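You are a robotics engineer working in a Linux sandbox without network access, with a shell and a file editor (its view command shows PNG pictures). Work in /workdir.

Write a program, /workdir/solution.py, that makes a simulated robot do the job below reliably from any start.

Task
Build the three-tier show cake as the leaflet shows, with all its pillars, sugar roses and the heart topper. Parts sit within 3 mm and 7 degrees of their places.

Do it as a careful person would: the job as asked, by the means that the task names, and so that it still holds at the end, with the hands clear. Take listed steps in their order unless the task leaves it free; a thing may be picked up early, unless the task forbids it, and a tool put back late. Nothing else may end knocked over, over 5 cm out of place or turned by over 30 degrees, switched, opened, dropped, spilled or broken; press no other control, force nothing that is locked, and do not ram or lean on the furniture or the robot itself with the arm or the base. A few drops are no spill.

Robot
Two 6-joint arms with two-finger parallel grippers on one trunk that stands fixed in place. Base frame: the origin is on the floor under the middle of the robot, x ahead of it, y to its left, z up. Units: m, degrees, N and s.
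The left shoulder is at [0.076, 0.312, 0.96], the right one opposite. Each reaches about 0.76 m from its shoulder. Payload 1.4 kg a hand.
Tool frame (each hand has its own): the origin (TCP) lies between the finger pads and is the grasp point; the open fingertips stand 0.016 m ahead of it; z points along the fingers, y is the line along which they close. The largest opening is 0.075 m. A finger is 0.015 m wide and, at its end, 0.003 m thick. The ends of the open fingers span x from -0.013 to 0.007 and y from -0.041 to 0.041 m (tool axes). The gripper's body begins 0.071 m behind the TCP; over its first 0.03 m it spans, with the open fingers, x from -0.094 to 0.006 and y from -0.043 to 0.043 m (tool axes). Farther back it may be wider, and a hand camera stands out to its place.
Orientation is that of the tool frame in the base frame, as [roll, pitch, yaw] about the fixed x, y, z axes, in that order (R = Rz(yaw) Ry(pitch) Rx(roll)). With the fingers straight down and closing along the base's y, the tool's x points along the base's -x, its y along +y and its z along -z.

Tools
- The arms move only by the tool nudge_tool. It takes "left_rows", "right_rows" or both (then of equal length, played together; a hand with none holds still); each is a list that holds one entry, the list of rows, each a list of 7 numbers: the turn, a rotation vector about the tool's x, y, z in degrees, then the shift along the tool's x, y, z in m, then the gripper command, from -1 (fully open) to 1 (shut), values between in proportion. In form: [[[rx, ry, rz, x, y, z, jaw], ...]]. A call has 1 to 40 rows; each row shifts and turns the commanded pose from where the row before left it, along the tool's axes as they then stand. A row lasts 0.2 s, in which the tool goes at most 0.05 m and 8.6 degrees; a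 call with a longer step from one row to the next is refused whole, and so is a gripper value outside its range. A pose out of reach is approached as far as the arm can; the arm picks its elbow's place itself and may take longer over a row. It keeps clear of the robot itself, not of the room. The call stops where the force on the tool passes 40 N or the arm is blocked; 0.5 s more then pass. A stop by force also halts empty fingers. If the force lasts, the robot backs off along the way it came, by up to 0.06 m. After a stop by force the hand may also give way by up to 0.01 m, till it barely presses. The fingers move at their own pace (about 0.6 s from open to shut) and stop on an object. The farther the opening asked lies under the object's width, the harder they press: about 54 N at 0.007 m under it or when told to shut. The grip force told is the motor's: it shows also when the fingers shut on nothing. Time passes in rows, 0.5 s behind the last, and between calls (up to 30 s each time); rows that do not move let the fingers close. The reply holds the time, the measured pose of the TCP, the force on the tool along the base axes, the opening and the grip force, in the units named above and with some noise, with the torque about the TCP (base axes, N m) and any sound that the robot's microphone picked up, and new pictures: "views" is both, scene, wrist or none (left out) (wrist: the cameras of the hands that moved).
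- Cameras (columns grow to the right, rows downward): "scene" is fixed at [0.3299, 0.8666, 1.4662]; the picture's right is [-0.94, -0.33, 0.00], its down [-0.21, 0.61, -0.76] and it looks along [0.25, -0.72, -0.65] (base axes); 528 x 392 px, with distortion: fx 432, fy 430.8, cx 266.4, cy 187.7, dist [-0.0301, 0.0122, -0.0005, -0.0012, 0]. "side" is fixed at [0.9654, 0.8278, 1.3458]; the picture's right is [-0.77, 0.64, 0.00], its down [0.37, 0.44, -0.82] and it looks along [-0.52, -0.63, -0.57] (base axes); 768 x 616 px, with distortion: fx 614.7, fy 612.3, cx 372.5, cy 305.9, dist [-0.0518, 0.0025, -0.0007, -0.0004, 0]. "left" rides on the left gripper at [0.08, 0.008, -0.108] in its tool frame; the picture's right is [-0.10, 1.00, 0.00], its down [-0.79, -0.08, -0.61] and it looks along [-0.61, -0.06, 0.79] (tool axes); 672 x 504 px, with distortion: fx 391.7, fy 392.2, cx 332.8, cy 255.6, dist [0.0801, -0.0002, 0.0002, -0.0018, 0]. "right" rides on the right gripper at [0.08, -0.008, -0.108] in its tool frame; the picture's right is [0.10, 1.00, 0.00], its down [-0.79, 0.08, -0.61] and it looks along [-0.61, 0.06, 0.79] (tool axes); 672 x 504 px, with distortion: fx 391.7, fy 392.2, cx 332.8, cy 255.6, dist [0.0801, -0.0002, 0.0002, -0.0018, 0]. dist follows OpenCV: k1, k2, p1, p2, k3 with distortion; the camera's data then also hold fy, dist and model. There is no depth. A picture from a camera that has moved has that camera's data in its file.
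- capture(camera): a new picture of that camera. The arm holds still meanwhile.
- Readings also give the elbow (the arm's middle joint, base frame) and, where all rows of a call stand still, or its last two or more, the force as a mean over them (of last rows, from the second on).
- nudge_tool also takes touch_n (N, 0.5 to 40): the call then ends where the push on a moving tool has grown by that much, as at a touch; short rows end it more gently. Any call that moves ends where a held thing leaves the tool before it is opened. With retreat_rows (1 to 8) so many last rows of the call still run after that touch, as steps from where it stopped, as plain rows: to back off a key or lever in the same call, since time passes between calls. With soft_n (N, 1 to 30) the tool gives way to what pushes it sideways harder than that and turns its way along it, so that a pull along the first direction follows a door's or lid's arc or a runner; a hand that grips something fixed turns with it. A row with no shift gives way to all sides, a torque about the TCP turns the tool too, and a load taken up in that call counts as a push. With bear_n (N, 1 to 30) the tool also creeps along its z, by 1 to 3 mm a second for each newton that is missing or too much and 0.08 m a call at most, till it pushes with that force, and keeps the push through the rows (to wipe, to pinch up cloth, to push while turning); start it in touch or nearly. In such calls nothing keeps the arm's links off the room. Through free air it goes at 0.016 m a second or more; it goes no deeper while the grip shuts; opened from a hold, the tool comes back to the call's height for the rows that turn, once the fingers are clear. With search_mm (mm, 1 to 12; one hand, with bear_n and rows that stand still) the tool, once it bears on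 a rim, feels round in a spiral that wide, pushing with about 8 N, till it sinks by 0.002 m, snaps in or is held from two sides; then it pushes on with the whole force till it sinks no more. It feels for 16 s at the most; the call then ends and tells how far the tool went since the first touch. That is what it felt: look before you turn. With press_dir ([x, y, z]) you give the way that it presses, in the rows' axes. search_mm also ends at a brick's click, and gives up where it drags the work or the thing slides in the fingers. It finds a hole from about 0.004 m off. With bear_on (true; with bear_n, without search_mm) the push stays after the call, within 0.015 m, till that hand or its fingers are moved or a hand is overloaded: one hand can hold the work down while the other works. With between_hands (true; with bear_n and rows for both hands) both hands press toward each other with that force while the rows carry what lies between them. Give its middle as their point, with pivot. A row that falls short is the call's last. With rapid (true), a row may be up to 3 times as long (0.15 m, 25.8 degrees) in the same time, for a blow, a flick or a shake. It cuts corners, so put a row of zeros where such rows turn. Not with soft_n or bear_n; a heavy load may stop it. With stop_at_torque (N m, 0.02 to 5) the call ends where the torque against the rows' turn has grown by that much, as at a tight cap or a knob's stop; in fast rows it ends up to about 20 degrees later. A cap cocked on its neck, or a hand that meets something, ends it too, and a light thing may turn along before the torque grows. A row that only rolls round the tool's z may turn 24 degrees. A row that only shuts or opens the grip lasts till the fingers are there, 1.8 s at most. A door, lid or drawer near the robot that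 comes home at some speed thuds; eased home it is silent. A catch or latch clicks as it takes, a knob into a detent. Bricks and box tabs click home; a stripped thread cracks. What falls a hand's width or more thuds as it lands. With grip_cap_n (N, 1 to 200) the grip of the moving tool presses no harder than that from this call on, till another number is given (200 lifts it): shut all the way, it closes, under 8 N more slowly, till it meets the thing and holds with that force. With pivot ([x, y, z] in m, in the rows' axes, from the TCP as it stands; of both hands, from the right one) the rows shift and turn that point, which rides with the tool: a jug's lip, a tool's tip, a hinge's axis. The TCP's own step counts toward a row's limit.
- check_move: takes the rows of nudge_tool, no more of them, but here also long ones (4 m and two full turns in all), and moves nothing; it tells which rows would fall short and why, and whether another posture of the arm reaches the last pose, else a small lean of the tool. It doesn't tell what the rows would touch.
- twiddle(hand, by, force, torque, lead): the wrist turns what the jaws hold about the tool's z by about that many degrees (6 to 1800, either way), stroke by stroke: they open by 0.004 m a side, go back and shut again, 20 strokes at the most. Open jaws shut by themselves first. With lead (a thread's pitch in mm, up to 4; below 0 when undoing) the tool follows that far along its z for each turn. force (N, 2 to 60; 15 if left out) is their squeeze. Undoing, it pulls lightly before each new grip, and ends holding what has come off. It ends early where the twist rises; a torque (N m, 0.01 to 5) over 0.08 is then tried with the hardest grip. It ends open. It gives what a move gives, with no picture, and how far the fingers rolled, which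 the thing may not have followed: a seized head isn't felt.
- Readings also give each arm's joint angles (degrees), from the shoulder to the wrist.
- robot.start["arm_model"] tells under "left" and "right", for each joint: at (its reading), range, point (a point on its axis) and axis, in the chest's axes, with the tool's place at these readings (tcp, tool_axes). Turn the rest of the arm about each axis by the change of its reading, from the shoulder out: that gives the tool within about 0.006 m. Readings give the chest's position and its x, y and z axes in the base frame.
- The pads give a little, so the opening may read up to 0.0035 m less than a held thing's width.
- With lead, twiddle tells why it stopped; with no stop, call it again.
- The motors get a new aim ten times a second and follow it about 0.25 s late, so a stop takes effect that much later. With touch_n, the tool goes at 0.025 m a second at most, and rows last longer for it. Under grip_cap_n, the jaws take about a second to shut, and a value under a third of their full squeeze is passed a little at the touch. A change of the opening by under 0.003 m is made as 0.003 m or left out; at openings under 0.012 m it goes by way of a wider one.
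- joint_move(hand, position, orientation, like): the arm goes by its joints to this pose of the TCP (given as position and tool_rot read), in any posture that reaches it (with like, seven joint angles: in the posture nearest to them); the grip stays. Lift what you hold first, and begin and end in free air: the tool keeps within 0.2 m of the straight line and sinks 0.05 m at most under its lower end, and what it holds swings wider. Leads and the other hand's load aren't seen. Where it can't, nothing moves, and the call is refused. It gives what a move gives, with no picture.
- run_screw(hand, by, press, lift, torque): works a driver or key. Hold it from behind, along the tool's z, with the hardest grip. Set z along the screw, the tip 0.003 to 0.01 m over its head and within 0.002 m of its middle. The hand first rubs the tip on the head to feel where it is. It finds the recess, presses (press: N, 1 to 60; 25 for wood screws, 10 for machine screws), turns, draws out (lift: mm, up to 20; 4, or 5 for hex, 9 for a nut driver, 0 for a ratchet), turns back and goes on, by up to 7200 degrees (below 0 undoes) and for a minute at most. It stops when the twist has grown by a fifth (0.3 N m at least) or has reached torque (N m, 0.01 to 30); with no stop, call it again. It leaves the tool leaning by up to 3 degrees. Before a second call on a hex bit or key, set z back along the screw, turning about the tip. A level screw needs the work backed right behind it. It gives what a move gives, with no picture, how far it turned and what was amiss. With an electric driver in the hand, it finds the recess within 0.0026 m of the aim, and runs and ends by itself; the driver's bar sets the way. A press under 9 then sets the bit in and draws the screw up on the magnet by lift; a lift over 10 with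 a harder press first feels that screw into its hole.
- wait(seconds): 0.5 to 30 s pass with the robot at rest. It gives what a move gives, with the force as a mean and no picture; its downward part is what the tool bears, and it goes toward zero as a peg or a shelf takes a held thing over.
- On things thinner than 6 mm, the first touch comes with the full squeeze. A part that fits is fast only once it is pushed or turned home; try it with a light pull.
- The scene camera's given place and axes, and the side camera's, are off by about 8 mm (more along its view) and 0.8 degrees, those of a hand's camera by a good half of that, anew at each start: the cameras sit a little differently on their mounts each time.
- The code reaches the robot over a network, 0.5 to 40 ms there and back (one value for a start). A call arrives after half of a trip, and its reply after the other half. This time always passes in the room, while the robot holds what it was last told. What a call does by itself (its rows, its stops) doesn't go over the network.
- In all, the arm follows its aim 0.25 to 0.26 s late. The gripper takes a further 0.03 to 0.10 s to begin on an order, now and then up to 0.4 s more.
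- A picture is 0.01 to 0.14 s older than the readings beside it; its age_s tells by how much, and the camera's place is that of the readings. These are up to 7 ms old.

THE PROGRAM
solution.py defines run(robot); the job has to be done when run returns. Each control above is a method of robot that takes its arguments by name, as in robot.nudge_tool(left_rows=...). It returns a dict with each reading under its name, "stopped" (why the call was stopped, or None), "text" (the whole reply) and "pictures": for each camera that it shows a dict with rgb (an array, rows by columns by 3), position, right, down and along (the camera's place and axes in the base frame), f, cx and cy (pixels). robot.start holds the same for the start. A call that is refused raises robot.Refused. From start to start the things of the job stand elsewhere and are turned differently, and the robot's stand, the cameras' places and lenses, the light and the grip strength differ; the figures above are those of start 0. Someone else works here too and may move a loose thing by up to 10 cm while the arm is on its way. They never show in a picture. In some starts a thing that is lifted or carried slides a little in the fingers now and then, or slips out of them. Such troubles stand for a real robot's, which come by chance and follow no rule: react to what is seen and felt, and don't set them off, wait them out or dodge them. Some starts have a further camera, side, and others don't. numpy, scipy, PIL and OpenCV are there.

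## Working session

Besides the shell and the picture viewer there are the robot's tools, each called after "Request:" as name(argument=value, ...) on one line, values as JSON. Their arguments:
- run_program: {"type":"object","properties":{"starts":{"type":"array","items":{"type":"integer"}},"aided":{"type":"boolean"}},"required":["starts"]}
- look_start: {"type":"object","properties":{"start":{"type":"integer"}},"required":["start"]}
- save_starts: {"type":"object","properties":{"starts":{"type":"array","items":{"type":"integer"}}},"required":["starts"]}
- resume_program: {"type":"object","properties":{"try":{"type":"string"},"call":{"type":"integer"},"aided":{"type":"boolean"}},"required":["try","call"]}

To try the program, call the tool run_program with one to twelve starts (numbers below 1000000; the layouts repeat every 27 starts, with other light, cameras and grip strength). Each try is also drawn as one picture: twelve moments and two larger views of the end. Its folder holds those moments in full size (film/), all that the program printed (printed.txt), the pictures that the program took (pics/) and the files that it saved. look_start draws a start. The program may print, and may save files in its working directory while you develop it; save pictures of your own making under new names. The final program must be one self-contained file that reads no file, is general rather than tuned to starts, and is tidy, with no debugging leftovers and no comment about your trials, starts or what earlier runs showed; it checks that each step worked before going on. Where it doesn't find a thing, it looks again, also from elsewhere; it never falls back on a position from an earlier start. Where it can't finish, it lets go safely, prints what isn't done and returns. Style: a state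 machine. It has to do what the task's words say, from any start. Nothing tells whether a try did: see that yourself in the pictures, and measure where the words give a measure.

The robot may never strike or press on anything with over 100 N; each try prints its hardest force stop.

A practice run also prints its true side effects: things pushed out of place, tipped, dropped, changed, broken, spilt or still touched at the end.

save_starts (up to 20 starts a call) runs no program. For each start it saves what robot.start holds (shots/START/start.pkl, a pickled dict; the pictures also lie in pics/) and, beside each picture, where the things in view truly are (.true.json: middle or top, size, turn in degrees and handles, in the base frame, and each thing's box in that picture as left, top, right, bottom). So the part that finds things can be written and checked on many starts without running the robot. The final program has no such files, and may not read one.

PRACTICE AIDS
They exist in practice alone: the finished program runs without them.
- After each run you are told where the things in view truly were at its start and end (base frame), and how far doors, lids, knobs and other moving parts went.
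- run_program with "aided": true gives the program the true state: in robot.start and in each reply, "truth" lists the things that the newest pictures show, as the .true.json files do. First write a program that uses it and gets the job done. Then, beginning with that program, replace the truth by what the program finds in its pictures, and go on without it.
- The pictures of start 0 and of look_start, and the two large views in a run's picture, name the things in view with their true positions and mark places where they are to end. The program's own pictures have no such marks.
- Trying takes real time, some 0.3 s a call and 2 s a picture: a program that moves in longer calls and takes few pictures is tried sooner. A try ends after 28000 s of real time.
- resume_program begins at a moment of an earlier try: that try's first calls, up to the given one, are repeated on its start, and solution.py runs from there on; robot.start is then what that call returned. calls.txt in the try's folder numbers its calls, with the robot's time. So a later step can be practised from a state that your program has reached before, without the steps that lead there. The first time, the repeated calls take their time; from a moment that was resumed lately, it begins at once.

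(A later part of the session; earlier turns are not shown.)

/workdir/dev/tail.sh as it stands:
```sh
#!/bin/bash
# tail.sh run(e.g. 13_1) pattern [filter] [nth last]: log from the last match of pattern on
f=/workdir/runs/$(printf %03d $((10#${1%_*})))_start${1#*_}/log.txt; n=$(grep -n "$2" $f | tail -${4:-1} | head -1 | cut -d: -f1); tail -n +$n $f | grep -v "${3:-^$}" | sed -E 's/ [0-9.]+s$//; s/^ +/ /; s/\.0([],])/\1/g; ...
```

```bash
cd /workdir; for s in 204 194; do echo "#### $s"; dev/tail.sh 19_$s "EMU small" "rows\|settle" | head -60; done
```

```text
#### 204
 EMU small tier really lies off by [-27,92]
== choose [1208s c533] 
== find_pegs [1226s c533] 
 pic184 R small tier: FAIL r0.36 0.31 moved 0.0mm 0.0deg at [479.4,-426.8,776] yaw -12.3 [('small tier',0.31)]
 TROUBLE the small tier is not where it was
== recover [1240s c535] 
== survey [1240s c535] 
 pic185 L large tier: ok 0.88 moved 1.9mm 0.3deg at [590.9,26.8,740] yaw -5.6 
 pic185 L pillar rack: ok 0.96 moved 0.8mm 0.4deg at [534.8,244.3,740] yaw -0.3 
 pic185 L small tier: FAIL r0.10 0.10 moved 0.0mm 0.0deg at [550,100,776] yaw -12.3 [('small tier',0.1)]
 pic186 L pillar rack: ok 0.90 moved 1.1mm 0.2deg at [534.7,244.2,740] yaw -0.2 
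 pic186 L small tier: FAIL r0.37 0.32 moved 0.0mm 0.0deg at [530,360,776] yaw -12.3 [('small tier',0.32)]
 pic187 L small tier: FAIL r0.31 0.26 moved 0.0mm 0.0deg at [660,330,776] yaw -12.3 [('small tier',0.26)]
 pic188 L large tier: ok 0.90 moved 2.8mm 0.3deg at [590.9,26.8,740] yaw -5.7 
 pic188 L pillar rack: ok 0.97 moved 0.6mm 0.2deg at [534.5,244.2,740] yaw -0.1 
 pic188 L small tier: FAIL r0.08 0.08 moved 0.0mm 0.0deg at [450,200,776] yaw -12.3 [('small tier',0.08)]
 TROUBLE not found: small tier
== recover [1344s c548] 
== survey [1344s c548] 
 pic189 L large tier: ok 0.88 moved 1.7mm 0.3deg at [590.9,26.8,740] yaw -5.6 
 pic189 L pillar rack: ok 0.98 moved 0.2mm 0.0deg at [534.5,244.1,740] yaw -0.1 
 pic189 L small tier: FAIL r0.25 0.22 moved 0.0mm 0.0deg at [550,100,776] yaw -12.3 [('small tier',0.22)]
 pic190 L pillar rack: ok 0.89 moved 0.5mm 0.1deg at [534.5,244.2,740] yaw -0.1 
 pic190 L small tier: FAIL r0.39 0.31 moved 0.0mm 0.0deg at [530,360,776] yaw -12.3 [('small tier',0.31)]
 pic191 L small tier: FAIL r0.32 0.27 moved 0.0mm 0.0deg at [660,330,776] yaw -12.3 [('small tier',0.27)]
 pic192 L large tier: ok 0.92 moved 2.3mm 0.3deg at [590.8,26.8,740] yaw -5.7 
 pic192 L pillar rack: ok 0.95 moved 0.5mm 0.1deg at [534.4,244.2,740] yaw -0.1 
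 pic192 L small tier: FAIL r0.12 0.08 moved 0.0mm 0.0deg at [450,200,776] yaw -12.3 [('small tier',0.08)]
 TROUBLE not found: small tier
== recover [1446s c560] 
== survey [1446s c560] 
 pic193 L large tier: ok 0.89 moved 2.3mm 0.2deg at [590.8,26.8,740] yaw -5.7 
 pic193 L pillar rack: ok 0.95 moved 0.3mm 0.0deg at [534.3,244,740] yaw -0.1 
 pic193 L flower rack: ok 0.90 moved 0.4mm 0.1deg at [533.6,-185.8,740] yaw 0.0 
 pic193 L small tier: FAIL r0.31 0.29 moved 0.0mm 0.0deg at [550,100,776] yaw -12.3 [('small tier',0.29)]
 pic194 L pillar rack: ok 0.89 moved 0.2mm 0.1deg at [534.5,244,740] yaw -0.1 
 pic194 L small tier: FAIL r0.36 0.33 moved 0.0mm 0.0deg at [530,360,776] yaw -12.3 [('small tier',0.33)]
 pic195 L small tier: FAIL r0.37 0.33 moved 0.0mm 0.0deg at [660,330,776] yaw -12.3 [('small tier',0.33)]
 pic196 L large tier: ok 0.90 moved 2.3mm 0.2deg at [591,26.9,740] yaw -5.7 
 pic196 L pillar rack: ok 0.96 moved 0.4mm 0.0deg at [534.4,244.1,740] yaw -0.1 
 pic196 L small tier: FAIL r0.10 0.07 moved 0.0mm 0.0deg at [450,200,776] yaw -12.3 [('small tier',0.07)]
 TROUBLE not found: small tier
== recover [1517s c572] 
== survey [1517s c572] 
 pic197 L large tier: ok 0.90 moved 2.1mm 0.3deg at [590.9,26.8,740] yaw -5.8 
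 pic197 L pillar rack: ok 0.96 moved 0.3mm 0.1deg at [534.3,244,740] yaw -0.1 
 pic197 L flower rack: ok 0.91 moved 0.3mm 0.1deg at [533.7,-185.9,740] yaw 0.0 
 pic197 L small tier: FAIL r0.11 0.13 moved 0.0mm 0.0deg at [550,100,776] yaw -12.3 [('small tier',0.13)]
 pic198 L pillar rack: ok 0.89 moved 0.2mm 0.1deg at [534.4,244.1,740] yaw -0.1 
 pic198 L small tier: FAIL r0.37 0.33 moved 0.0mm 0.0deg at [530,360,776] yaw -12.3 [('small tier',0.33)]
 pic199 L small tier: FAIL r0.34 0.27 moved 0.0mm 0.0deg at [660,330,776] yaw -12.3 [('small tier',0.27)]
 pic200 L large tier: ok 0.92 moved 2.4mm 0.3deg at [590.9,26.9,740] yaw -5.9 
 pic200 L pillar rack: ok 0.97 moved 0.4mm 0.1deg at [534.3,244.1,740] yaw -0.1 
 pic200 L flower rack: ok 0.87 moved 0.1mm 0.0deg at [533.6,-186,740] yaw 0.0 
 pic200 L small tier: FAIL r0.11 0.09 moved 0.0mm 0.0deg at [450,200,776] yaw -12.3 [('small tier',0.09)]
 TROUBLE not found: small tier
== recover [1597s c584] 
== survey [1597s c584] 
 pic201 L large tier: ok 0.88 moved 1.4mm 0.3deg at [590.9,26.9,740] yaw -5.7 
 pic201 L pillar rack: ok 0.97 moved 0.3mm 0.0deg at [534.4,244.1,740] yaw -0.0 
#### 194
 EMU small tier really lies off by [-9,71]
== choose [1221s c506] 
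== find_pegs [1240s c506] 
 pic174 R small tier: FAIL r0.42 0.37 moved 0.0mm 0.0deg at [475.5,-404.8,776] yaw -9.4 [('small tier',0.37)]
 TROUBLE the small tier is not where it was
== recover [1254s c508] 
== survey [1254s c508] 
 pic175 L large tier: ok 0.86 moved 2.6mm 0.4deg at [581.2,34.8,740] yaw -1.8 
 pic175 L pillar rack: ok 0.93 moved 0.6mm 0.4deg at [527.9,251.4,740] yaw 0.2 
 pic175 L flower rack: ok 0.94 moved 0.9mm 0.0deg at [530.4,-178.7,740] yaw 0.5 
 pic175 L small tier: FAIL r0.37 0.27 moved 0.0mm 0.0deg at [550,100,776] yaw -9.4 [('small tier',0.27)]
 pic176 L large tier: ok 0.85 moved 1.2mm 0.1deg at [580.9,34.8,740] yaw -2.0 
 pic176 L pillar rack: ok 0.92 moved 0.4mm 0.2deg at [527.8,251.2,740] yaw 0.3 
 pic176 L small tier: FAIL r0.36 0.33 moved 0.0mm 0.0deg at [530,360,776] yaw -9.4 [('small tier',0.33)]
 pic177 L small tier: FAIL r0.40 0.36 moved 0.0mm 0.0deg at [660,330,776] yaw -9.4 [('small tier',0.36)]
 pic178 L large tier: ok 0.86 moved 2.4mm 0.3deg at [580.8,34.7,740] yaw -1.9 
 pic178 L pillar rack: ok 0.93 moved 0.6mm 0.1deg at [527.6,251.1,740] yaw 0.3 
 pic178 L flower rack: ok 0.92 moved 0.1mm 0.1deg at [530.4,-178.7,740] yaw 0.5 
 pic178 L small tier: FAIL r0.09 0.10 moved 0.0mm 0.0deg at [450,200,776] yaw -9.4 [('small tier',0.1)]
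 TROUBLE not found: small tier
== recover [1358s c521] 
== survey [1358s c521] 
 pic179 L large tier: ok 0.86 moved 1.8mm 0.3deg at [580.8,34.9,740] yaw -1.8 
 pic179 L pillar rack: ok 0.94 moved 0.3mm 0.2deg at [527.6,251.3,740] yaw 0.4 
 pic179 L flower rack: ok 0.90 moved 0.2mm 0.0deg at [530.4,-178.5,740] yaw 0.5 
 pic179 L small tier: FAIL r0.26 0.26 moved 0.0mm 0.0deg at [550,100,776] yaw -9.4 [('small tier',0.26)]
 pic180 L large tier: ok 0.83 moved 1.0mm 0.2deg at [580.8,34.9,740] yaw -1.9 
 pic180 L pillar rack: ok 0.89 moved 0.3mm 0.1deg at [527.5,251.2,740] yaw 0.4 
 pic180 L small tier: FAIL r0.32 0.28 moved 0.0mm 0.0deg at [530,360,776] yaw -9.4 [('small tier',0.28)]
 pic181 L small tier: FAIL r0.38 0.37 moved 0.0mm 0.0deg at [660,330,776] yaw -9.4 [('small tier',0.37)]
 pic182 L large tier: ok 0.88 moved 2.0mm 0.3deg at [580.7,34.8,740] yaw -1.9 
 pic182 L pillar rack: ok 0.95 moved 0.4mm 0.1deg at [527.4,251.2,740] yaw 0.3 
 pic182 L flower rack: ok 0.94 moved 0.2mm 0.1deg at [530.4,-178.6,740] yaw 0.6 
 pic182 L small tier: FAIL r0.09 0.09 moved 0.0mm 0.0deg at [450,200,776] yaw -9.4 [('small tier',0.09)]
 TROUBLE not found: small tier
== recover [1448s c533] 
== survey [1448s c533] 
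 pic183 L large tier: ok 0.87 moved 1.5mm 0.2deg at [580.7,34.9,740] yaw -1.8 
 pic183 L pillar rack: ok 0.92 moved 0.1mm 0.0deg at [527.4,251.3,740] yaw 0.4 
 pic183 L flower rack: ok 0.91 moved 0.2mm 0.0deg at [530.3,-178.5,740] yaw 0.6 
 pic183 L small tier: FAIL r0.33 0.27 moved 0.0mm 0.0deg at [550,100,776] yaw -9.4 [('small tier',0.27)]
 pic184 L large tier: ok 0.83 moved 0.7mm 0.2deg at [580.6,34.8,740] yaw -1.9 
 pic184 L pillar rack: ok 0.93 moved 0.2mm 0.1deg at [527.4,251.2,740] yaw 0.4 
 pic184 L small tier: FAIL r0.41 0.33 moved 0.0mm 0.0deg at [530,360,776] yaw -9.4 [('small tier',0.33)]
 pic185 L small tier: FAIL r0.30 0.25 moved 0.0mm 0.0deg at [660,330,776] yaw -9.4 [('small tier',0.25)]
 pic186 L large tier: ok 0.87 moved 1.8mm 0.2deg at [580.6,34.8,740] yaw -2.0 
 pic186 L pillar rack: ok 0.94 moved 0.4mm 0.0deg at [527.3,251.2,740] yaw 0.3 
 pic186 L flower rack: ok 0.92 moved 0.2mm 0.1deg at [530.3,-178.6,740] yaw 0.7 
 pic186 L small tier: FAIL r0.08 0.10 moved 0.0mm 0.0deg at [450,200,776] yaw -9.4 [('small tier',0.1)]
 TROUBLE not found: small tier
== recover [1526s c545] 
== survey [1526s c545] 
 pic187 L large tier: ok 0.83 moved 1.5mm 0.2deg at [580.7,35,740] yaw -1.8 
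 pic187 L pillar rack: ok 0.93 moved 0.1mm 0.1deg at [527.3,251.4,740] yaw 0.4 
 pic187 L flower rack: ok 0.89 moved 0.2mm 0.1deg at [530.4,-178.5,740] yaw 0.6 
 pic187 L small tier: FAIL r0.37 0.30 moved 0.0mm 0.0deg at [550,100,776] yaw -9.4 [('small tier',0.3)]
 pic188 L large tier: ok 0.85 moved 0.2mm 0.1deg at [580.7,35,740] yaw -1.9 
 pic188 L pillar rack: ok 0.91 moved 0.1mm 0.1deg at [527.4,251.4,740] yaw 0.4 
 pic188 L small tier: FAIL r0.36 0.31 moved 0.0mm 0.0deg at [530,360,776] yaw -9.4 [('small tier',0.31)]
 pic189 L small tier: FAIL r0.26 0.24 moved 0.0mm 0.0deg at [660,330,776] yaw -9.4 [('small tier',0.24)]
```

```bash
cd /workdir; cat src/70_plan.py src/60_hand.py
```

```text
# ---------------------------------------------------------------- planning

def fixture(*boxes):
    return Solid(None, np.eye(4), Shape([], [Hull.box(*spans) for spans in boxes]))


TABLE_TOP = fixture(((400, 1500), (-1000, 1000), (0, TABLE / MM)))
TRUNK = fixture(((-150, 150), (-450, 450), (0, 865)), ((-100, 60), (-60, 60), (0, 1600)))
BOUNDS = fixture(((800, 1500), (-1000, 1000), (0, 1600)), ((-300, 1500), (680, 1000), (0, 1600)),
                 ((-300, 1500), (-1000, -680), (0, 1600)))
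ROOM = [TABLE_TOP, TRUNK, BOUNDS]


def clearance(hand, angles, gap, obstacles, margin=0.0):
    """For each posture the arm's least clearance, as a multiple of the wanted one (3 at the most)."""
    centres, radii, needs = hand.balls(np.atleast_2d(angles), gap)
    ratio = np.full(centres.shape[:2], 3.0)
    for solid in obstacles:
        local = apply(inverse(solid.pose), centres)
        wanted = np.maximum(needs, margin) + 8 * solid.halo
        for hull in solid.shape.hulls:
            rows, balls = np.nonzero(length(local - hull.middle) < hull.radius + radii + 3 * wanted)
            room = hull.distance(local[rows, balls]) - radii[balls]
            ratio[rows, balls] = np.minimum(ratio[rows, balls], room / wanted[balls])
    return ratio.min(1)


def strain(hand, poses, gap, obstacles, margin=0.0, least_leeway=5.0):
    """What it costs the arm to stand at each pose: much near a joint's end or an obstacle."""
    angles = hand.solve(poses.reshape(-1, 4, 4))
    leeway = hand.chain.leeway(angles)
    cost, within = np.full(len(angles), np.inf), leeway > least_leeway
    if within.any():
        room = clearance(hand, angles[within], gap, obstacles, margin)
        cost[within] = (np.where(room > 0.5, np.maximum(1.6 - room, 0) ** 2 * 4, np.inf)
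                        + 3 * np.maximum(1 - leeway[within] / 30, 0) ** 2)
    return cost.reshape(poses.shape[:-2])


def handling_cost(hand, part, pose, grips, cost, obstacles):
    """Adds what it costs to come to each grip of a part at this pose with open fingers, and to lift it."""
    grasps, across = pose @ grips, -pose[1, 3] * np.sign(hand.chain.points[0, 1])
    cost, approach = cost + 100 * max(across, 0) ** 2, part.approach(grasps)
    stages = ((grasps, part.opening), (approach, part.opening), (moved(grasps, part.lift * UP), part.width),
              (moved(grasps, (approach - grasps)[..., :3, 3] / 2), part.opening))
    for poses, gap in stages:
        possible = np.isfinite(cost)
        cost[possible] += strain(hand, poses[possible], gap, obstacles, least_leeway=part.least_leeway) / 2
    return cost


def setting_cost(hand, part, seat, holds, cost, obstacles):
    """The same for a seat, where a tier may go in leaning a little if the wrist can't hold it level."""
    best = handling_cost(hand, part, seat.pose, holds, cost, obstacles)
    for lean in part.leans:
        dipped = frame(turn(lean * DEG * np.cross(UP, holds[..., :3, 2]))) @ holds
        best = np.minimum(best, handling_cost(hand, part, seat.pose, dipped, cost + (lean / 1.8) ** 2, obstacles))
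    return best


def by_turn(taking, setting):
    """Costs of a transfer for each turn of the part on its new seat, each kind of grip and each side."""
    return np.array([taking + np.roll(setting, -turns, 1) for turns in range(len(AZIMUTHS))])


class Transfer:
    """The cheapest way for a hand to take a part and set it on a seat; `onward` prices each turn that it may have there."""

    def __init__(self, hand, part, seat, taking, setting, onward):
        total = by_turn(taking, setting) + onward[:, None, None]
        turns, style, side = np.unravel_index(np.argmin(total), total.shape)
        self.hand, self.part, self.seat = hand, part, seat
        self.cost, self.grip, self.yaw = total[turns, style, side], part.grips()[0][style, side], AZIMUTHS[turns]
        self.hold, self.onward, self.azimuth = part.holds()[style, side], onward, AZIMUTHS[side]
        self.origin, self.first_yaw = part.seat, yaw_of(inverse(part.seat.pose) @ part.pose)

    def rest(self, height=0.0):
        """The part's pose on the seat, or at a height over it."""
        return self.seat.pose @ frame(about_z(self.yaw), height * UP)

    def carried(self, height):
        """The tool's pose with the held part's lowest peg at a height over its place, as upright as the arm can hold it."""
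        pose = self.hand.pose_at(self.hand.posture(self.rest(height) @ inverse(self.part.value)))
        miss = self.miss(pose @ self.part.value, height)
        return moved(pose, -np.r_[miss[:, :2].mean(0), miss[:, 2].min()])

    def miss(self, pose, height=0.0):
        """How far each peg's tip is off its place when the part has this pose."""
        return apply(pose, self.part.peg_tips) - apply(self.rest(height), self.part.peg_tips)

    def centring(self):
        """The way to take up the play in the hole, so that the tiers' offsets don't add up."""
        return np.clip(2 * (self.seat.base.pose - self.seat.parent.pose)[:3, 3], -MM, MM) * (1, 1, 0)

    def is_met_by(self, pose):
        place, on_table = inverse(self.rest()) @ pose, self.seat in self.part.homes
        turned = abs(wrap(yaw_of(place), 360 / self.part.symmetry))
        return on_table or length(place[:3, 3]) < 3 * MM and lean_of(place) < 6 and turned < 6

    def adapt(self, obstacles):
        """Picks the turn on the seat anew, for the way that the part truly sits in the hand."""
        holds = frame(about_z(AZIMUTHS)) @ inverse(self.part.value)
        change = np.abs(wrap(AZIMUTHS - self.yaw))
        cost = setting_cost(self.hand, self.part, self.seat, holds, self.onward + (change > 0) + change / 90, obstacles)
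        if np.isfinite(cost.min()):
            self.yaw = AZIMUTHS[np.argmin(cost)]

    def turn_back(self):
        self.seat, self.yaw, self.onward = self.origin, self.first_yaw, np.zeros(len(AZIMUTHS))

    def shun(self):
        """Makes grips like this one dearer from now on."""
        dislike = 4 * np.exp(-(wrap(AZIMUTHS - self.azimuth) / 25) ** 2)
        self.part.shunned[self.hand] = self.part.shunned.get(self.hand, 0) + dislike


def plan_transfer(hands, part, seat, obstacles):
    """The first leg of the cheapest way to the seat: straight there, or to a spare seat for a new grip."""
    grips, grip_cost = part.grips()
    free = np.where(np.isfinite(grip_cost), 0, np.inf)
    fitting = np.where(AZIMUTHS % (360 / part.symmetry) == 0, part.turning_cost * (AZIMUTHS > 0), np.inf)
    taking = {hand: handling_cost(hand, part, part.pose, grips, grip_cost + part.shunned.get(hand, 0), obstacles)
              for hand in hands}
    setting = {hand: setting_cost(hand, part, seat, part.holds(), free, obstacles) for hand in hands}
    plans = [Transfer(hand, part, seat, taking[hand], setting[hand], fitting) for hand in hands]
    if min(plan.cost for plan in plans) > part.regrip_cost:
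        rest = {hand: (by_turn(grip_cost, setting[hand]) + fitting[:, None, None]).min(0) for hand in hands}
        for spare in (home for home in part.homes if home.part in (None, part)):
            there = {hand: handling_cost(hand, part, spare.pose, grips, free, obstacles) for hand in hands}
            onward = np.min([by_turn(rest[hand], there[hand]).min((1, 2)) for hand in hands], 0) + part.regrip_cost
            plans += [Transfer(hand, part, spare, taking[hand], there[hand], onward) for hand in hands]
    return min(plans, key=lambda plan: plan.cost)


def plan_views(hand, targets, elevations, distance, obstacles, blockers, other_eye=None):
    """Postures from which the hand's camera sees the targets, across the line of sight of `other_eye`; the best first."""
    aim = targets.mean(0)
    azimuth, elevation, scale, side, dip = combinations(range(-120, 121, 10), elevations, (0.85, 1, 1.2, 1.45),
                                                        (-18, 0, 18), (17, 27))
    rotation = tool_rotation(azimuth + side, 90 - elevation - dip)
    eyes = aim - (distance * scale)[:, None] * tool_rotation(azimuth, 90 - elevation)[:, :, 2]
    poses = frame(rotation, eyes - rotate(rotation, hand.camera.value[:3, 3]))
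    cost = (strain(hand, poses, OPEN, obstacles, 15 * MM) + 6 * np.log(scale) ** 2 + (side / 30) ** 2
            + np.abs(elevation - elevations[0]) / 20)
    cost += (azimuth / 40) ** 2 if other_eye is None else 4 * (unit(eyes - aim) @ unit(other_eye - aim)) ** 2
    angles = hand.solve(poses)
    cost += 0.5 * length(angles - hand.angles)
    order = [i for i in np.argsort(cost)[:200] if np.isfinite(cost[i])]
    for i in order:
        cost[i] += 8 * hidden(eyes[i], targets, blockers).mean()
    chosen = []
    for i in sorted(order, key=lambda i: cost[i]):
        if all(length(angles[i] - posture) > 0.35 for posture in chosen):
            chosen.append(angles[i])
    return chosen[:4]


def plan_route(hand, goal, obstacles):
    """Postures to pass through on the way to the goal, clear of the obstacles; or None."""
    margin, gap = 18 * MM, max(hand.gap, hand.opening)
    if hand.chain.leeway(goal) < 1 or clearance(hand, goal, gap, obstacles)[0] < 0.4:
        return None
    ends = hand.pose_at(np.array([hand.angles, goal]))
    end_room = 0.85 * clearance(hand, np.array([hand.angles, goal]), gap, obstacles, margin) - 0.1
    poses = blend(*ends, np.array([0, 0.5, 1]))
    inward = unit((hand.chain.points[0] - poses[:, :3, 3]) * (1, 1, 0))
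    vias = [moved(poses, back * inward + rise * UP) for back in (0, 0.06, 0.14) for rise in (0, 0.04, 0.1, 0.18)]
    vias = np.r_[hand.solve(np.concatenate(vias)), [hand.home, (hand.home + goal) / 2, (hand.home + hand.angles) / 2]]
    vias = np.r_[vias, vias + np.random.default_rng(0).normal(0, 15 * DEG, vias.shape)]
    vias = vias[hand.chain.leeway(vias) > 4]
    nodes = np.r_[[hand.angles, goal], vias[clearance(hand, vias, gap, obstacles, margin) > 0.6]]

    def passable(first, last):
        angles = np.linspace(first, last, int(np.abs(last - first).max() / (1.5 * DEG)) + 2)
        tools = hand.pose_at(angles)
        if isinstance(hand.load, Tier) and (tools @ hand.load.value)[:, 2, 2].min() < np.cos(18 * DEG):
            return False
        wanted = (end_room + length(tools[:, None, :3, 3] - ends[:, :3, 3]) / (80 * MM)).min(1)
        return (clearance(hand, angles, gap, obstacles, margin) >= np.minimum(wanted, 1)).all()

    weights, checked = length(nodes[:, None] - nodes) + 0.15, set()
    for _ in range(300):
        previous = dijkstra(weights, indices=1, return_predecessors=True)[1]
        route = [0]
        while route[-1] > 1 or route == [0]:
            route.append(previous[route[-1]])
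        if route[-1] < 0:
            return None
        for leg in zip(route, route[1:]):
            if leg not in checked and not passable(*nodes[list(leg)]):
                weights[leg] = weights[leg[::-1]] = np.inf
                break
            checked.add(leg)
        else:
            return list(nodes[route[1:]])
    return None


# ---------------------------------------------------------------- the arms

class Trouble(Exception):
    """A step didn't work."""


class Hand:
    """One arm with its gripper and camera. Poses given to it are true ones, not read ones."""
    SLACK = spread(1.5, 0.25)
    LINK_RADIUS = 42 * MM
    FRICTION = np.radians([0.12, 0.4, 0.15, 0.2, 0.25, 0.15])
    MOST_LEAD = np.radians([0.8, 1.5, 1.5, 2.0, 2.0, 1.5])
    END_MARGIN = 1.2 * DEG
    STIFFNESS = np.array([75, 75, 75, 11, 11, 11.0])

    def __init__(self, robot, belief, side):
        self.robot, self.belief, self.side = robot, belief, side
        self.chain = Chain(robot.start, side)
        self.joints = Joints(belief, self.chain)
        self.tool = Body(belief, 'tool', self.joints, np.eye(4), self.SLACK)
        self.reading = self.chain.tool
        self.take_readings(robot.start)
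        self.command, self.opening, self.home, self.load = self.reading, self.gap, self.angles, None
        self.burden, self.bearing, self.bias, self.astray = 0.0, np.zeros(6), np.zeros(6), False
        self.mount = inverse(self.reading) @ Picture(robot.start['pictures'][side]).read_pose
        self.camera = Body(belief, 'camera', self.tool, self.mount, spread((2.6, 2.8, 5.5), 0.4))
        self.palm_shapes, self.palm_balls = (palm_shape(), camera_shape(self.mount[:3, 3])), palm_balls(self.mount[:3, 3])
        self.finger_shapes = {sign: finger_shape(sign, (sign > 0) == (side == 'left')) for sign in (-1, 1)}
        self.bones = [(1, *self.chain.points[1:3]), (2, *self.chain.points[2:4]), (3, self.chain.points[3], self.chain.wrist)]
        corners = np.array(list(itertools.product((-1, 1), repeat=3))) * self.LINK_RADIUS * 0.85
        self.bone_shapes = [Shape([], [Hull(np.r_[first + corners, last + corners] / MM)]) for _, first, last in self.bones]

    @property
    def angles(self):
        return self.joints.angles

    def take_readings(self, reply):
        rotation = Rotation.from_euler('xyz', reply[self.side + '_tool_rot'], degrees=True).as_matrix()
        self.gap = reply[self.side + '_finger_gap']
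        self.note_pose(frame(rotation, reply[self.side + '_position']))

    def note_pose(self, reading):
        """What pictures told of the arm's slack holds the less the farther it moves."""
        distance, angle = apart(self.reading, reading)
        keep = np.exp(-distance / 0.12 - angle / 40)
        self.belief.forget(self.tool.slot, self.SLACK, keep)
        self.tool.value = blend(np.eye(4), self.tool.value, keep)
        self.reading, self.joints.angles = reading, self.chain.solve(reading)

    def picture(self):
        picture = Picture(self.robot.capture(camera=self.side)['pictures'][self.side])
        self.note_pose(picture.read_pose @ inverse(self.mount))
        return picture

    def solve(self, goals):
        """Joint readings at which the tool truly stands at these poses."""
        return self.chain.solve(inverse(self.joints.stand) @ goals @ inverse(self.tool.value)) - self.joints.value

    def posture(self, goal):
        """Like `solve`, but where a joint would pass its end, the tool leans about what it holds instead."""
        angles, point = self.solve(goal), self.load.value[:3, 3] if self.load else np.zeros(3)
        levers = np.array([20, 20, 4 if self.load and self.load.is_round else 20]) * MM

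        def miss(trial):
            pose = self.pose_at(trial)
            return np.r_[apply(pose, point) - apply(goal, point), levers * turn_vector(pose[:3, :3] @ goal[:3, :3].T)] / MM

        low, high = np.array(self.range(self.END_MARGIN + 0.8 * DEG)) - self.sag(angles)
        if (np.clip(angles, low, high) == angles).all():
            return angles
        nearest = least_squares(miss, np.clip(angles, low, high), bounds=(low, high))
        if length(nearest.fun) > 5:
            raise Trouble(f'a pose lies out of the {self.side} arm\'s reach')
        return nearest.x

    def range(self, margin):
        """The joints' ends, less a margin; the elbow's lower end already has one."""
        return self.chain.low + margin - 6 * DEG * (np.arange(6) == 2), self.chain.high - margin

    def pose_at(self, angles):
        return self.joints.links(angles)[..., 5, :, :] @ self.chain.tool @ self.tool.value

    def solids(self, angles=None):
        """The arm's shapes, now or in another posture; the two fingers and the palm come first."""
        tool = self.tool if angles is None else Solid(None, self.pose_at(angles), None)
        links = self.joints.links(self.angles if angles is None else angles)
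        return ([Solid(tool, offset(y=sign * self.gap / 2), shape, 1.5 * MM) for sign, shape in self.finger_shapes.items()]
                + [Solid(tool, np.eye(4), shape, 3 * MM) for shape in self.palm_shapes]
                + [Solid(None, links[bone[0]], shape, 5 * MM) for bone, shape in zip(self.bones, self.bone_shapes)])

    def balls(self, angles, gap):
        """For each posture the centres of balls that cover the arm and its load, their radii and wanted clearances."""
        finger = finger_balls() + (0, gap / 2, 0, 0, 0)
        rows = np.r_[finger, finger * (1, -1, 1, 1, 1), self.palm_balls]
        if self.load:
            points = apply(self.load.value, self.load.corners)
            rows = np.r_[rows, np.c_[points, np.tile((0, 3 * MM), (len(points), 1))]]
        links = self.joints.links(angles)
        centres = [apply(links[:, 5] @ self.chain.tool @ self.tool.value, rows[:, :3])]
        for (link, first, last), shares in zip(self.bones, ((0.7,), np.arange(0, 1, 0.2), (0.0, 1.0))):
            centres.append(apply(links[:, link], first + np.outer(shares, last - first)))
        centres = np.concatenate(centres, 1)
        extra = np.ones(centres.shape[1] - len(rows))
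        return centres, np.r_[rows[:, 3], extra * self.LINK_RADIUS], np.r_[rows[:, 4], extra * 12 * MM]

    def sag(self, angles):
        """By how much the joints give under the weight that the hand bears."""
        if not self.burden:
            return np.zeros_like(angles)
        links = self.chain.links(angles)
        arms = (links[..., 5:, :, :] @ self.chain.tool @ self.load.value)[..., :3, 3] - links[..., :3, 3]
        arms -= rotate(links[..., :3, :3], self.chain.points)
        return self.burden * np.cross(rotate(links[..., :3, :3], self.chain.axes), arms)[..., 2] / self.STIFFNESS

    def friction(self):
        return self.FRICTION + 0.1 * np.abs(self.bearing)

    def lead(self):
        """How far each joint trails its aim, beyond what the load accounts for."""
        return self.chain.solve(self.command) - self.angles - self.bearing

    def learn_bias(self, change):
        """A joint that has just moved through free air trails by its friction; the rest of its lead will stay."""
        bias = np.clip(self.lead() - np.sign(change) * self.friction(), -0.7 * self.MOST_LEAD, 0.7 * self.MOST_LEAD)
        self.bias += 0.6 * smooth_step(np.abs(change), 0.08 * DEG, 0.3 * DEG) * (bias - self.bias)

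    def aim_for(self, angles):
        return self.chain.forward(np.clip(angles, *self.range(self.END_MARGIN)))

    def play(self, poses, **options):
        """Sends the arm through poses as its motors read them, one for each row."""
        jaw = float(np.clip(1 - 2 * self.opening / OPEN, -1, 1))
        for first in range(0, len(poses), 40):
            steps = inverse(np.array([self.command, *poses[first:first + 40]])[:-1]) @ poses[first:first + 40]
            rows = np.c_[turn_vector(steps[:, :3, :3]) / DEG, steps[:, :3, 3], np.full(len(steps), jaw)]
            reply = self.robot.nudge_tool(**{self.side + '_rows': [rows.tolist()]}, views='none', **options)
            self.command = poses[first:first + 40][-1]
            self.take_readings(reply)
            distance, angle = apart(self.command, self.reading)
            if reply['stopped'] or distance > 60 * MM or angle > 15 or 'out of reach' in reply['text']:
                self.command, self.bearing, self.astray = self.reading, np.zeros(6), True
                raise Trouble(f'the {self.side} arm stopped: {reply["stopped"] or "it fell short"}')

    def take_new_aim(self):
        """After a stop the arm's aim is unknown; this sets it to where the arm stands."""
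        angles, self.astray = self.angles + self.sag(self.angles), False
        aim = self.aim_for(angles)
        try:
            reply = self.robot.joint_move(hand=self.side, position=aim[:3, 3].tolist(), like=np.insert(angles / DEG, 2, 0).tolist(),
                                          orientation=Rotation.from_matrix(aim[:3, :3]).as_euler('xyz', degrees=True).tolist())
        except self.robot.Refused:
            return
        self.take_readings(reply)
        self.command, self.bearing, self.bias = aim, self.sag(angles), np.zeros(6)

    @staticmethod
    def stepped(first, last, pace, swing=7.0):
        distance, angle = apart(first, last)
        count = int(max(distance / pace, angle / swing)) + 1
        return blend(first, last, np.arange(1, count + 1) / count)

    def follow(self, postures):
        """Moves straight in joint space through the postures."""
        pace, swing = (25 * MM, 6.0) if self.load else (40 * MM, 8.0)
        poses = [self.command]
        for first, last in zip([self.angles, *postures], postures):
            fine = np.linspace(first, last, int(np.abs(last - first).max() / DEG) + 2)
            fine = self.aim_for(fine + self.sag(fine) + self.bias)
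            for pose, following in zip(fine[1:], [*fine[2:], None]):
                if following is None or max(np.divide(apart(poses[-1], following), (pace, swing))) > 1:
                    poses.extend(self.stepped(poses[-1], pose, 45 * MM, 8.4))
        self.bearing = self.sag(last)
        self.play(np.array(poses[1:] + poses[-1:] * 3))
        self.learn_bias((last - first) / 10)

    def slide(self, goal, pace=12 * MM):
        """Moves straight to a pose, leading each joint by as much as its friction holds it back."""
        angles = self.posture(goal)
        way, lead = np.sign(angles - self.angles), self.lead() - self.bias
        needed = way * np.clip(way * lead, self.friction(), self.MOST_LEAD)
        lead += (needed - lead) * smooth_step(np.abs(angles - self.angles), 0.04 * DEG, 0.2 * DEG)
        self.bearing = self.sag(angles)
        aim = self.aim_for(angles + lead + self.bias + self.bearing)
        self.play(np.r_[self.stepped(self.command, aim, pace), [aim] * 2])

    def settle(self, goal, across=0.6 * MM, height=1.2 * MM, pace=12 * MM, rounds=7):
        """Slides through free air again and again until the readings say that the tool is there."""
        goal = self.pose_at(self.posture(goal))
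        point = self.load.value[:3, 3] if self.load else np.zeros(3)
        for _ in range(rounds):
            miss, before = apply(goal, point) - apply(self.tool.pose, point), self.angles
            if length(miss[:2]) < across and abs(miss[2]) < height and apart(goal, self.tool.pose)[1] < 1:
                return
            self.slide(goal, pace)
            self.learn_bias(self.angles - before)

    def lower_to_touch(self, most):
        try:
            self.play(self.stepped(self.command, moved(self.command, -most * UP), 5 * MM), touch_n=8.0)
        except Trouble:
            self.take_new_aim()

    def grip(self, opening, force=None):
        self.opening = opening
        self.play(np.array([self.command] * (3 if force else 1)), **({'grip_cap_n': force} if force else {}))
```

```bash
cd /workdir; for s in 195 201; do echo "#### $s"; dev/tail.sh 19_$s "EMU small" "settle" | head -48; done
```

```text
#### 195
 EMU small tier really lies off by [-87,9]
== choose [1129s c460] 
== find_pegs [1139s c460] 
 c461 R rows 16 at [566.4,-368.7,835.9] lead [-25.6,4.2,-36.6] gap 75.0 bias [0.4,-0.8,0.4]
 pic159 R small tier: FAIL r0.21 0.19 moved 0.0mm 0.0deg at [636.1,-376.4,776] yaw 19.2 [('small tier',0.19)]
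 TROUBLE the small tier is not where it was
== recover [1155s c462] 
== survey [1155s c462] 
 c463 L rows 22 at [247.5,474.8,987.1] lead [1.5,1.6,1.7] gap 44.0 bias [0,-0.3,-0.1]
 c464 L rows 17 at [470.6,103.5,968.3] lead [0.5,1,-2] gap 75.0 bias [0.6,-0.7,0.3]
 pic160 L large tier: ok 0.85 moved 1.8mm 0.5deg at [596,33.9,740] yaw 6.4 
 pic160 L pillar rack: ok 0.93 moved 0.3mm 0.4deg at [528.7,246.8,740] yaw 0.2 
 pic160 L small tier: FAIL r0.29 0.25 moved 0.0mm 0.0deg at [550,100,776] yaw 19.2 [('small tier',0.25)]
 c466 L rows 17 at [248.2,474.8,987.8] lead [-0.8,0.6,-0.6] gap 75.0 bias [-0.1,0.3,-0.2]
 c467 L rows 10 at [448.8,353.4,967.7] lead [1.8,-0.7,-2] gap 75.0 bias [0.4,-0.1,-0]
 pic161 L pillar rack: ok 0.92 moved 2.0mm 0.3deg at [528.5,246.5,740] yaw 0.4 
 pic161 L small tier: FAIL r0.38 0.33 moved 0.0mm 0.0deg at [530,360,776] yaw 19.2 [('small tier',0.33)]
 c469 L rows 10 at [248.7,474.7,988.1] lead [-0.6,1.7,-0.5] gap 75.0 bias [0.2,-0.1,0.1]
 c470 L rows 12 at [503.1,350.4,992.9] lead [3.8,-0.7,-2.3] gap 75.0 bias [0.6,-0.3,-0]
 pic162 L small tier: FAIL r0.37 0.32 moved 0.0mm 0.0deg at [660,330,776] yaw 19.2 [('small tier',0.32)]
 c472 L rows 12 at [251.7,477.4,987.6] lead [-2.3,-0.3,0.3] gap 75.0 bias [0.6,-0.6,0.2]
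 c473 L rows 12 at [368.7,205.5,966.8] lead [1.8,0,-0.1] gap 75.0 bias [0.5,-0.3,0.2]
 pic163 L large tier: ok 0.85 moved 2.2mm 0.4deg at [595.9,33.7,740] yaw 6.1 
 pic163 L pillar rack: ok 0.94 moved 1.0mm 0.1deg at [528.3,246.3,740] yaw 0.4 
 pic163 L flower rack: ok 0.97 moved 1.1mm 0.1deg at [531.4,-183.9,740] yaw 0.7 
 pic163 L small tier: FAIL r0.12 0.12 moved 0.0mm 0.0deg at [450,200,776] yaw 19.2 [('small tier',0.12)]
 c475 L rows 12 at [246.7,474.9,983.7] lead [1.7,2.1,3.9] gap 75.0 bias [0.5,-0.4,0.2]
 TROUBLE not found: small tier
== recover [1302s c475] 
== survey [1302s c475] 
 c476 L rows 16 at [470.2,104.9,968.1] lead [0.6,2.3,-0.6] gap 75.0 bias [0.5,-0.8,0.7]
 pic164 L large tier: ok 0.84 moved 1.8mm 0.4deg at [595.9,33.6,740] yaw 6.4 
 pic164 L pillar rack: ok 0.94 moved 0.2mm 0.0deg at [528.2,246.2,740] yaw 0.4 
 pic164 L small tier: FAIL r0.58 0.35 moved 0.0mm 0.0deg at [550,100,776] yaw 19.2 [('small tier',0.35)]
 c478 L rows 16 at [245.8,476.7,988.4] lead [0.4,-0.7,0.2] gap 75.0 bias [-0.2,0,0.2]
 c479 L rows 10 at [447.6,352.1,967.2] lead [3,0,-0.6] gap 75.0 bias [0.4,-0.3,0.3]
 pic165 L pillar rack: ok 0.91 moved 0.5mm 0.1deg at [528.3,246.2,740] yaw 0.5 
 pic165 L small tier: FAIL r0.38 0.34 moved 0.0mm 0.0deg at [530,360,776] yaw 19.2 [('small tier',0.34)]
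 c481 L rows 10 at [248.2,476.6,986.6] lead [0.3,0.2,2.2] gap 75.0 bias [0.3,-0.5,0.3]
 c482 L rows 12 at [502.3,347.4,994.7] lead [4.8,0.3,-2.1] gap 75.0 bias [0.6,-0.8,0.5]
 pic166 L large tier: ok 0.88 moved 1.0mm 0.5deg at [596,33.4,740] yaw 6.0 
 pic166 L small tier: FAIL r0.38 0.34 moved 0.0mm 0.0deg at [660,330,776] yaw 19.2 [('small tier',0.34)]
 c484 L rows 12 at [251.6,475.1,988] lead [-1.5,2.5,0.6] gap 75.0 bias [0.7,-0.8,0.2]
 c485 L rows 12 at [370.5,206.6,968] lead [2,-0.6,-0.8] gap 75.0 bias [0.7,-0.7,0.3]
 pic167 L large tier: ok 0.84 moved 2.2mm 0.3deg at [595.9,33.4,740] yaw 5.9 
 pic167 L pillar rack: ok 0.92 moved 0.5mm 0.1deg at [528.2,246,740] yaw 0.4 
 pic167 L flower rack: ok 0.97 moved 0.1mm 0.0deg at [531.3,-183.8,740] yaw 0.7 
 pic167 L small tier: FAIL r0.13 0.08 moved 0.0mm 0.0deg at [450,200,776] yaw 19.2 [('small tier',0.08)]
#### 201
 EMU small tier really lies off by [-2,97]
== reach [1202s c473] small tier right tilt 74 cost 5.6 seat small tier
 c474 R rows 17 at [389.4,-430.2,826] lead [0.9,-0.8,-0.7] gap 74.7 bias [0.2,-0.4,0.1]
 pic165 R small tier: ok 0.23 0.24 r0.97 0.95 moved 93.4mm 13.8deg at [452.2,-292.5,776] yaw 28.5 
== choose [1210s c475] 
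== post_watcher [1219s c475] 
 c476 L rows 5 at [588.1,140.3,1063.4] lead [0.4,0.3,-2.6] gap 75.1 bias [-0.1,-0.1,0.1]
 pic166 L large tier: ok 0.73 moved 2.0mm 0.2deg at [560,54,740] yaw 3.4 
== reach [1233s c477] small tier right tilt 80 cost 3.3 seat small tier
 c478 R rows 6 at [389,-345.9,896.1] lead [0.3,1.3,-1.2] gap 74.7 bias [0.2,-0.4,0.5]
 pic167 R small tier: ok 0.93 moved 4.3mm 0.3deg at [452,-290.8,776] yaw 28.1 
 c480 R rows 9 at [387.3,-341.3,802.2] lead [0.9,1.6,-0.2] gap 74.7 bias [0.5,-0.2,-0.1]
 pic168 R small tier: ok 0.80 moved 3.3mm 3.5deg at [452.2,-290,776] yaw 24.7 
== grasp [1240s c481] 
 c482 R rows 3 at [384,-333.9,802.3] lead [1.2,0.2,-0.4] gap 74.7 bias [-0,-0.2,0.5]
 c483 R rows 3 at [385.9,-336.6,804.1] lead [1.3,-1.2,2] gap 74.7 bias [-0.4,-0.1,0.6]
 c484 R rows 4 at [401.1,-326.1,804.9] lead [0.7,0.3,-1] gap 74.7 bias [-0.2,-0.1,-0.1]
 c485 R rows 3 at [400.6,-327.1,804.8] lead [0.3,0.4,2.5] gap 74.7 bias [-0.3,-0.1,0.4]
 pic169 R small tier: ok 0.82 moved 1.3mm 0.4deg at [452.2,-290.3,776] yaw 24.4 
 c487 R rows 3 at [409.1,-319.6,805] lead [0.6,0.2,-1.3] gap 74.7 bias [0.1,-0.1,-0.4]
 pic170 R small tier: ok 0.84 moved 1.2mm 0.5deg at [452,-289.8,776] yaw 24.8 
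 c489 R rows 4 at [418,-312.8,804.2] lead [2.4,-1.1,2.3] gap 74.7 bias [-0.1,-0,0.1]
 pic171 R small tier: ok 0.84 moved 0.5mm 0.7deg at [452.2,-289.7,776] yaw 25.4 
 c491 R rows 3 at [419.6,-314.6,806.4] lead [0.3,-1,2.3] gap 74.7 bias [-0.1,-0.1,0.2]
 c492 R rows 3 at [417.8,-313.7,803.2] lead [-1.3,0.1,-0.6] gap 74.7 bias [-0.2,-0.1,0.6]
 c493 R rows 3 at [418.2,-313.8,804.1] lead [-1,-0.4,-0.8] gap 74.7 bias [-0.2,0,-0.1]
 c494 R rows 3 at [419.1,-313.8,810.2] lead [-1.7,-0.3,-6.7] gap 56.2 bias [-0.2,-0,0.1]
 truth [0.45,-0.296,0.8] -86.0 tilt 5 [0.76,0.841]
== lift [1253s c494] 
 c495 R rows 4 at [418.1,-313.1,815] lead [1.9,-2.2,2.9] gap 56.2 bias [-0.2,-0,0.1]
 c496 R rows 7 at [420.6,-315.3,849.6] lead [0.6,-0.4,4.7] gap 56.2 bias [-0.2,-0,0.1]
 pic172 R small tier: ok 0.85 moved 2.6mm 4.8deg at [453.9,-293.1,815.8] yaw 23.0 inhand [-0.8,-26.1,44.5] lean 6.0 
 truth [0.451,-0.298,0.839] -86.0 tilt 6 [0.797,0.88]
== carry [1259s c497] 
 c498 R rows 26 at [517.6,43.5,1068.8] lead [1.4,1.4,20.2] gap 56.2 bias [0.1,-0,0]
== align [1268s c498] 
 pic173 L large tier: ok 0.76 moved 0.2mm 0.1deg at [559.9,53.9,740] yaw 3.4 
 pic173 L small tier: ok 0.85 moved 1.1mm 1.8deg at [560.1,54.8,1040] yaw 5.4 inhand [-0.7,-26.1,44.6] lean 1.0 
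 pic174 R large tier: ok 0.86 moved 2.6mm 1.0deg at [559.7,53.8,740] yaw 3.9 
 pic174 R small tier: ok 0.84 moved 0.6mm 0.5deg at [560.2,54.8,1039.8] yaw 5.3 inhand [-0.7,-25.7,44.8] lean 1.0 
 c501 R rows 4 at [518.4,45,1052.8] lead [0.1,0.2,17] gap 56.2 bias [0,-0.1,0]
 pic175 L large tier: ok 0.78 moved 0.0mm 0.2deg at [559.8,53.8,740] yaw 3.8 
 pic175 L small tier: ok 0.78 moved 1.0mm 2.5deg at [560,56,1024.7] yaw 6.3 inhand [0.4,-25.9,44.6] lean 0.5 
 pic176 R large tier: ok 0.88 moved 0.6mm 0.3deg at [559.6,53.5,740] yaw 4.0 
 pic176 R small tier: ok 0.84 moved 1.1mm 0.8deg at [559.8,55.1,1024.4] yaw 5.6 inhand [-0.7,-25.7,44.7] lean 0.5 
 truth [0.559,0.043,1.047] -107.0 tilt 1 [1.013,1.081]
== insert [1284s c503] 
 c504 R rows 3 at [517.1,45.1,1047.9] lead [0.7,0.7,15.5] gap 56.2 bias [-0.1,0,0.2]
```

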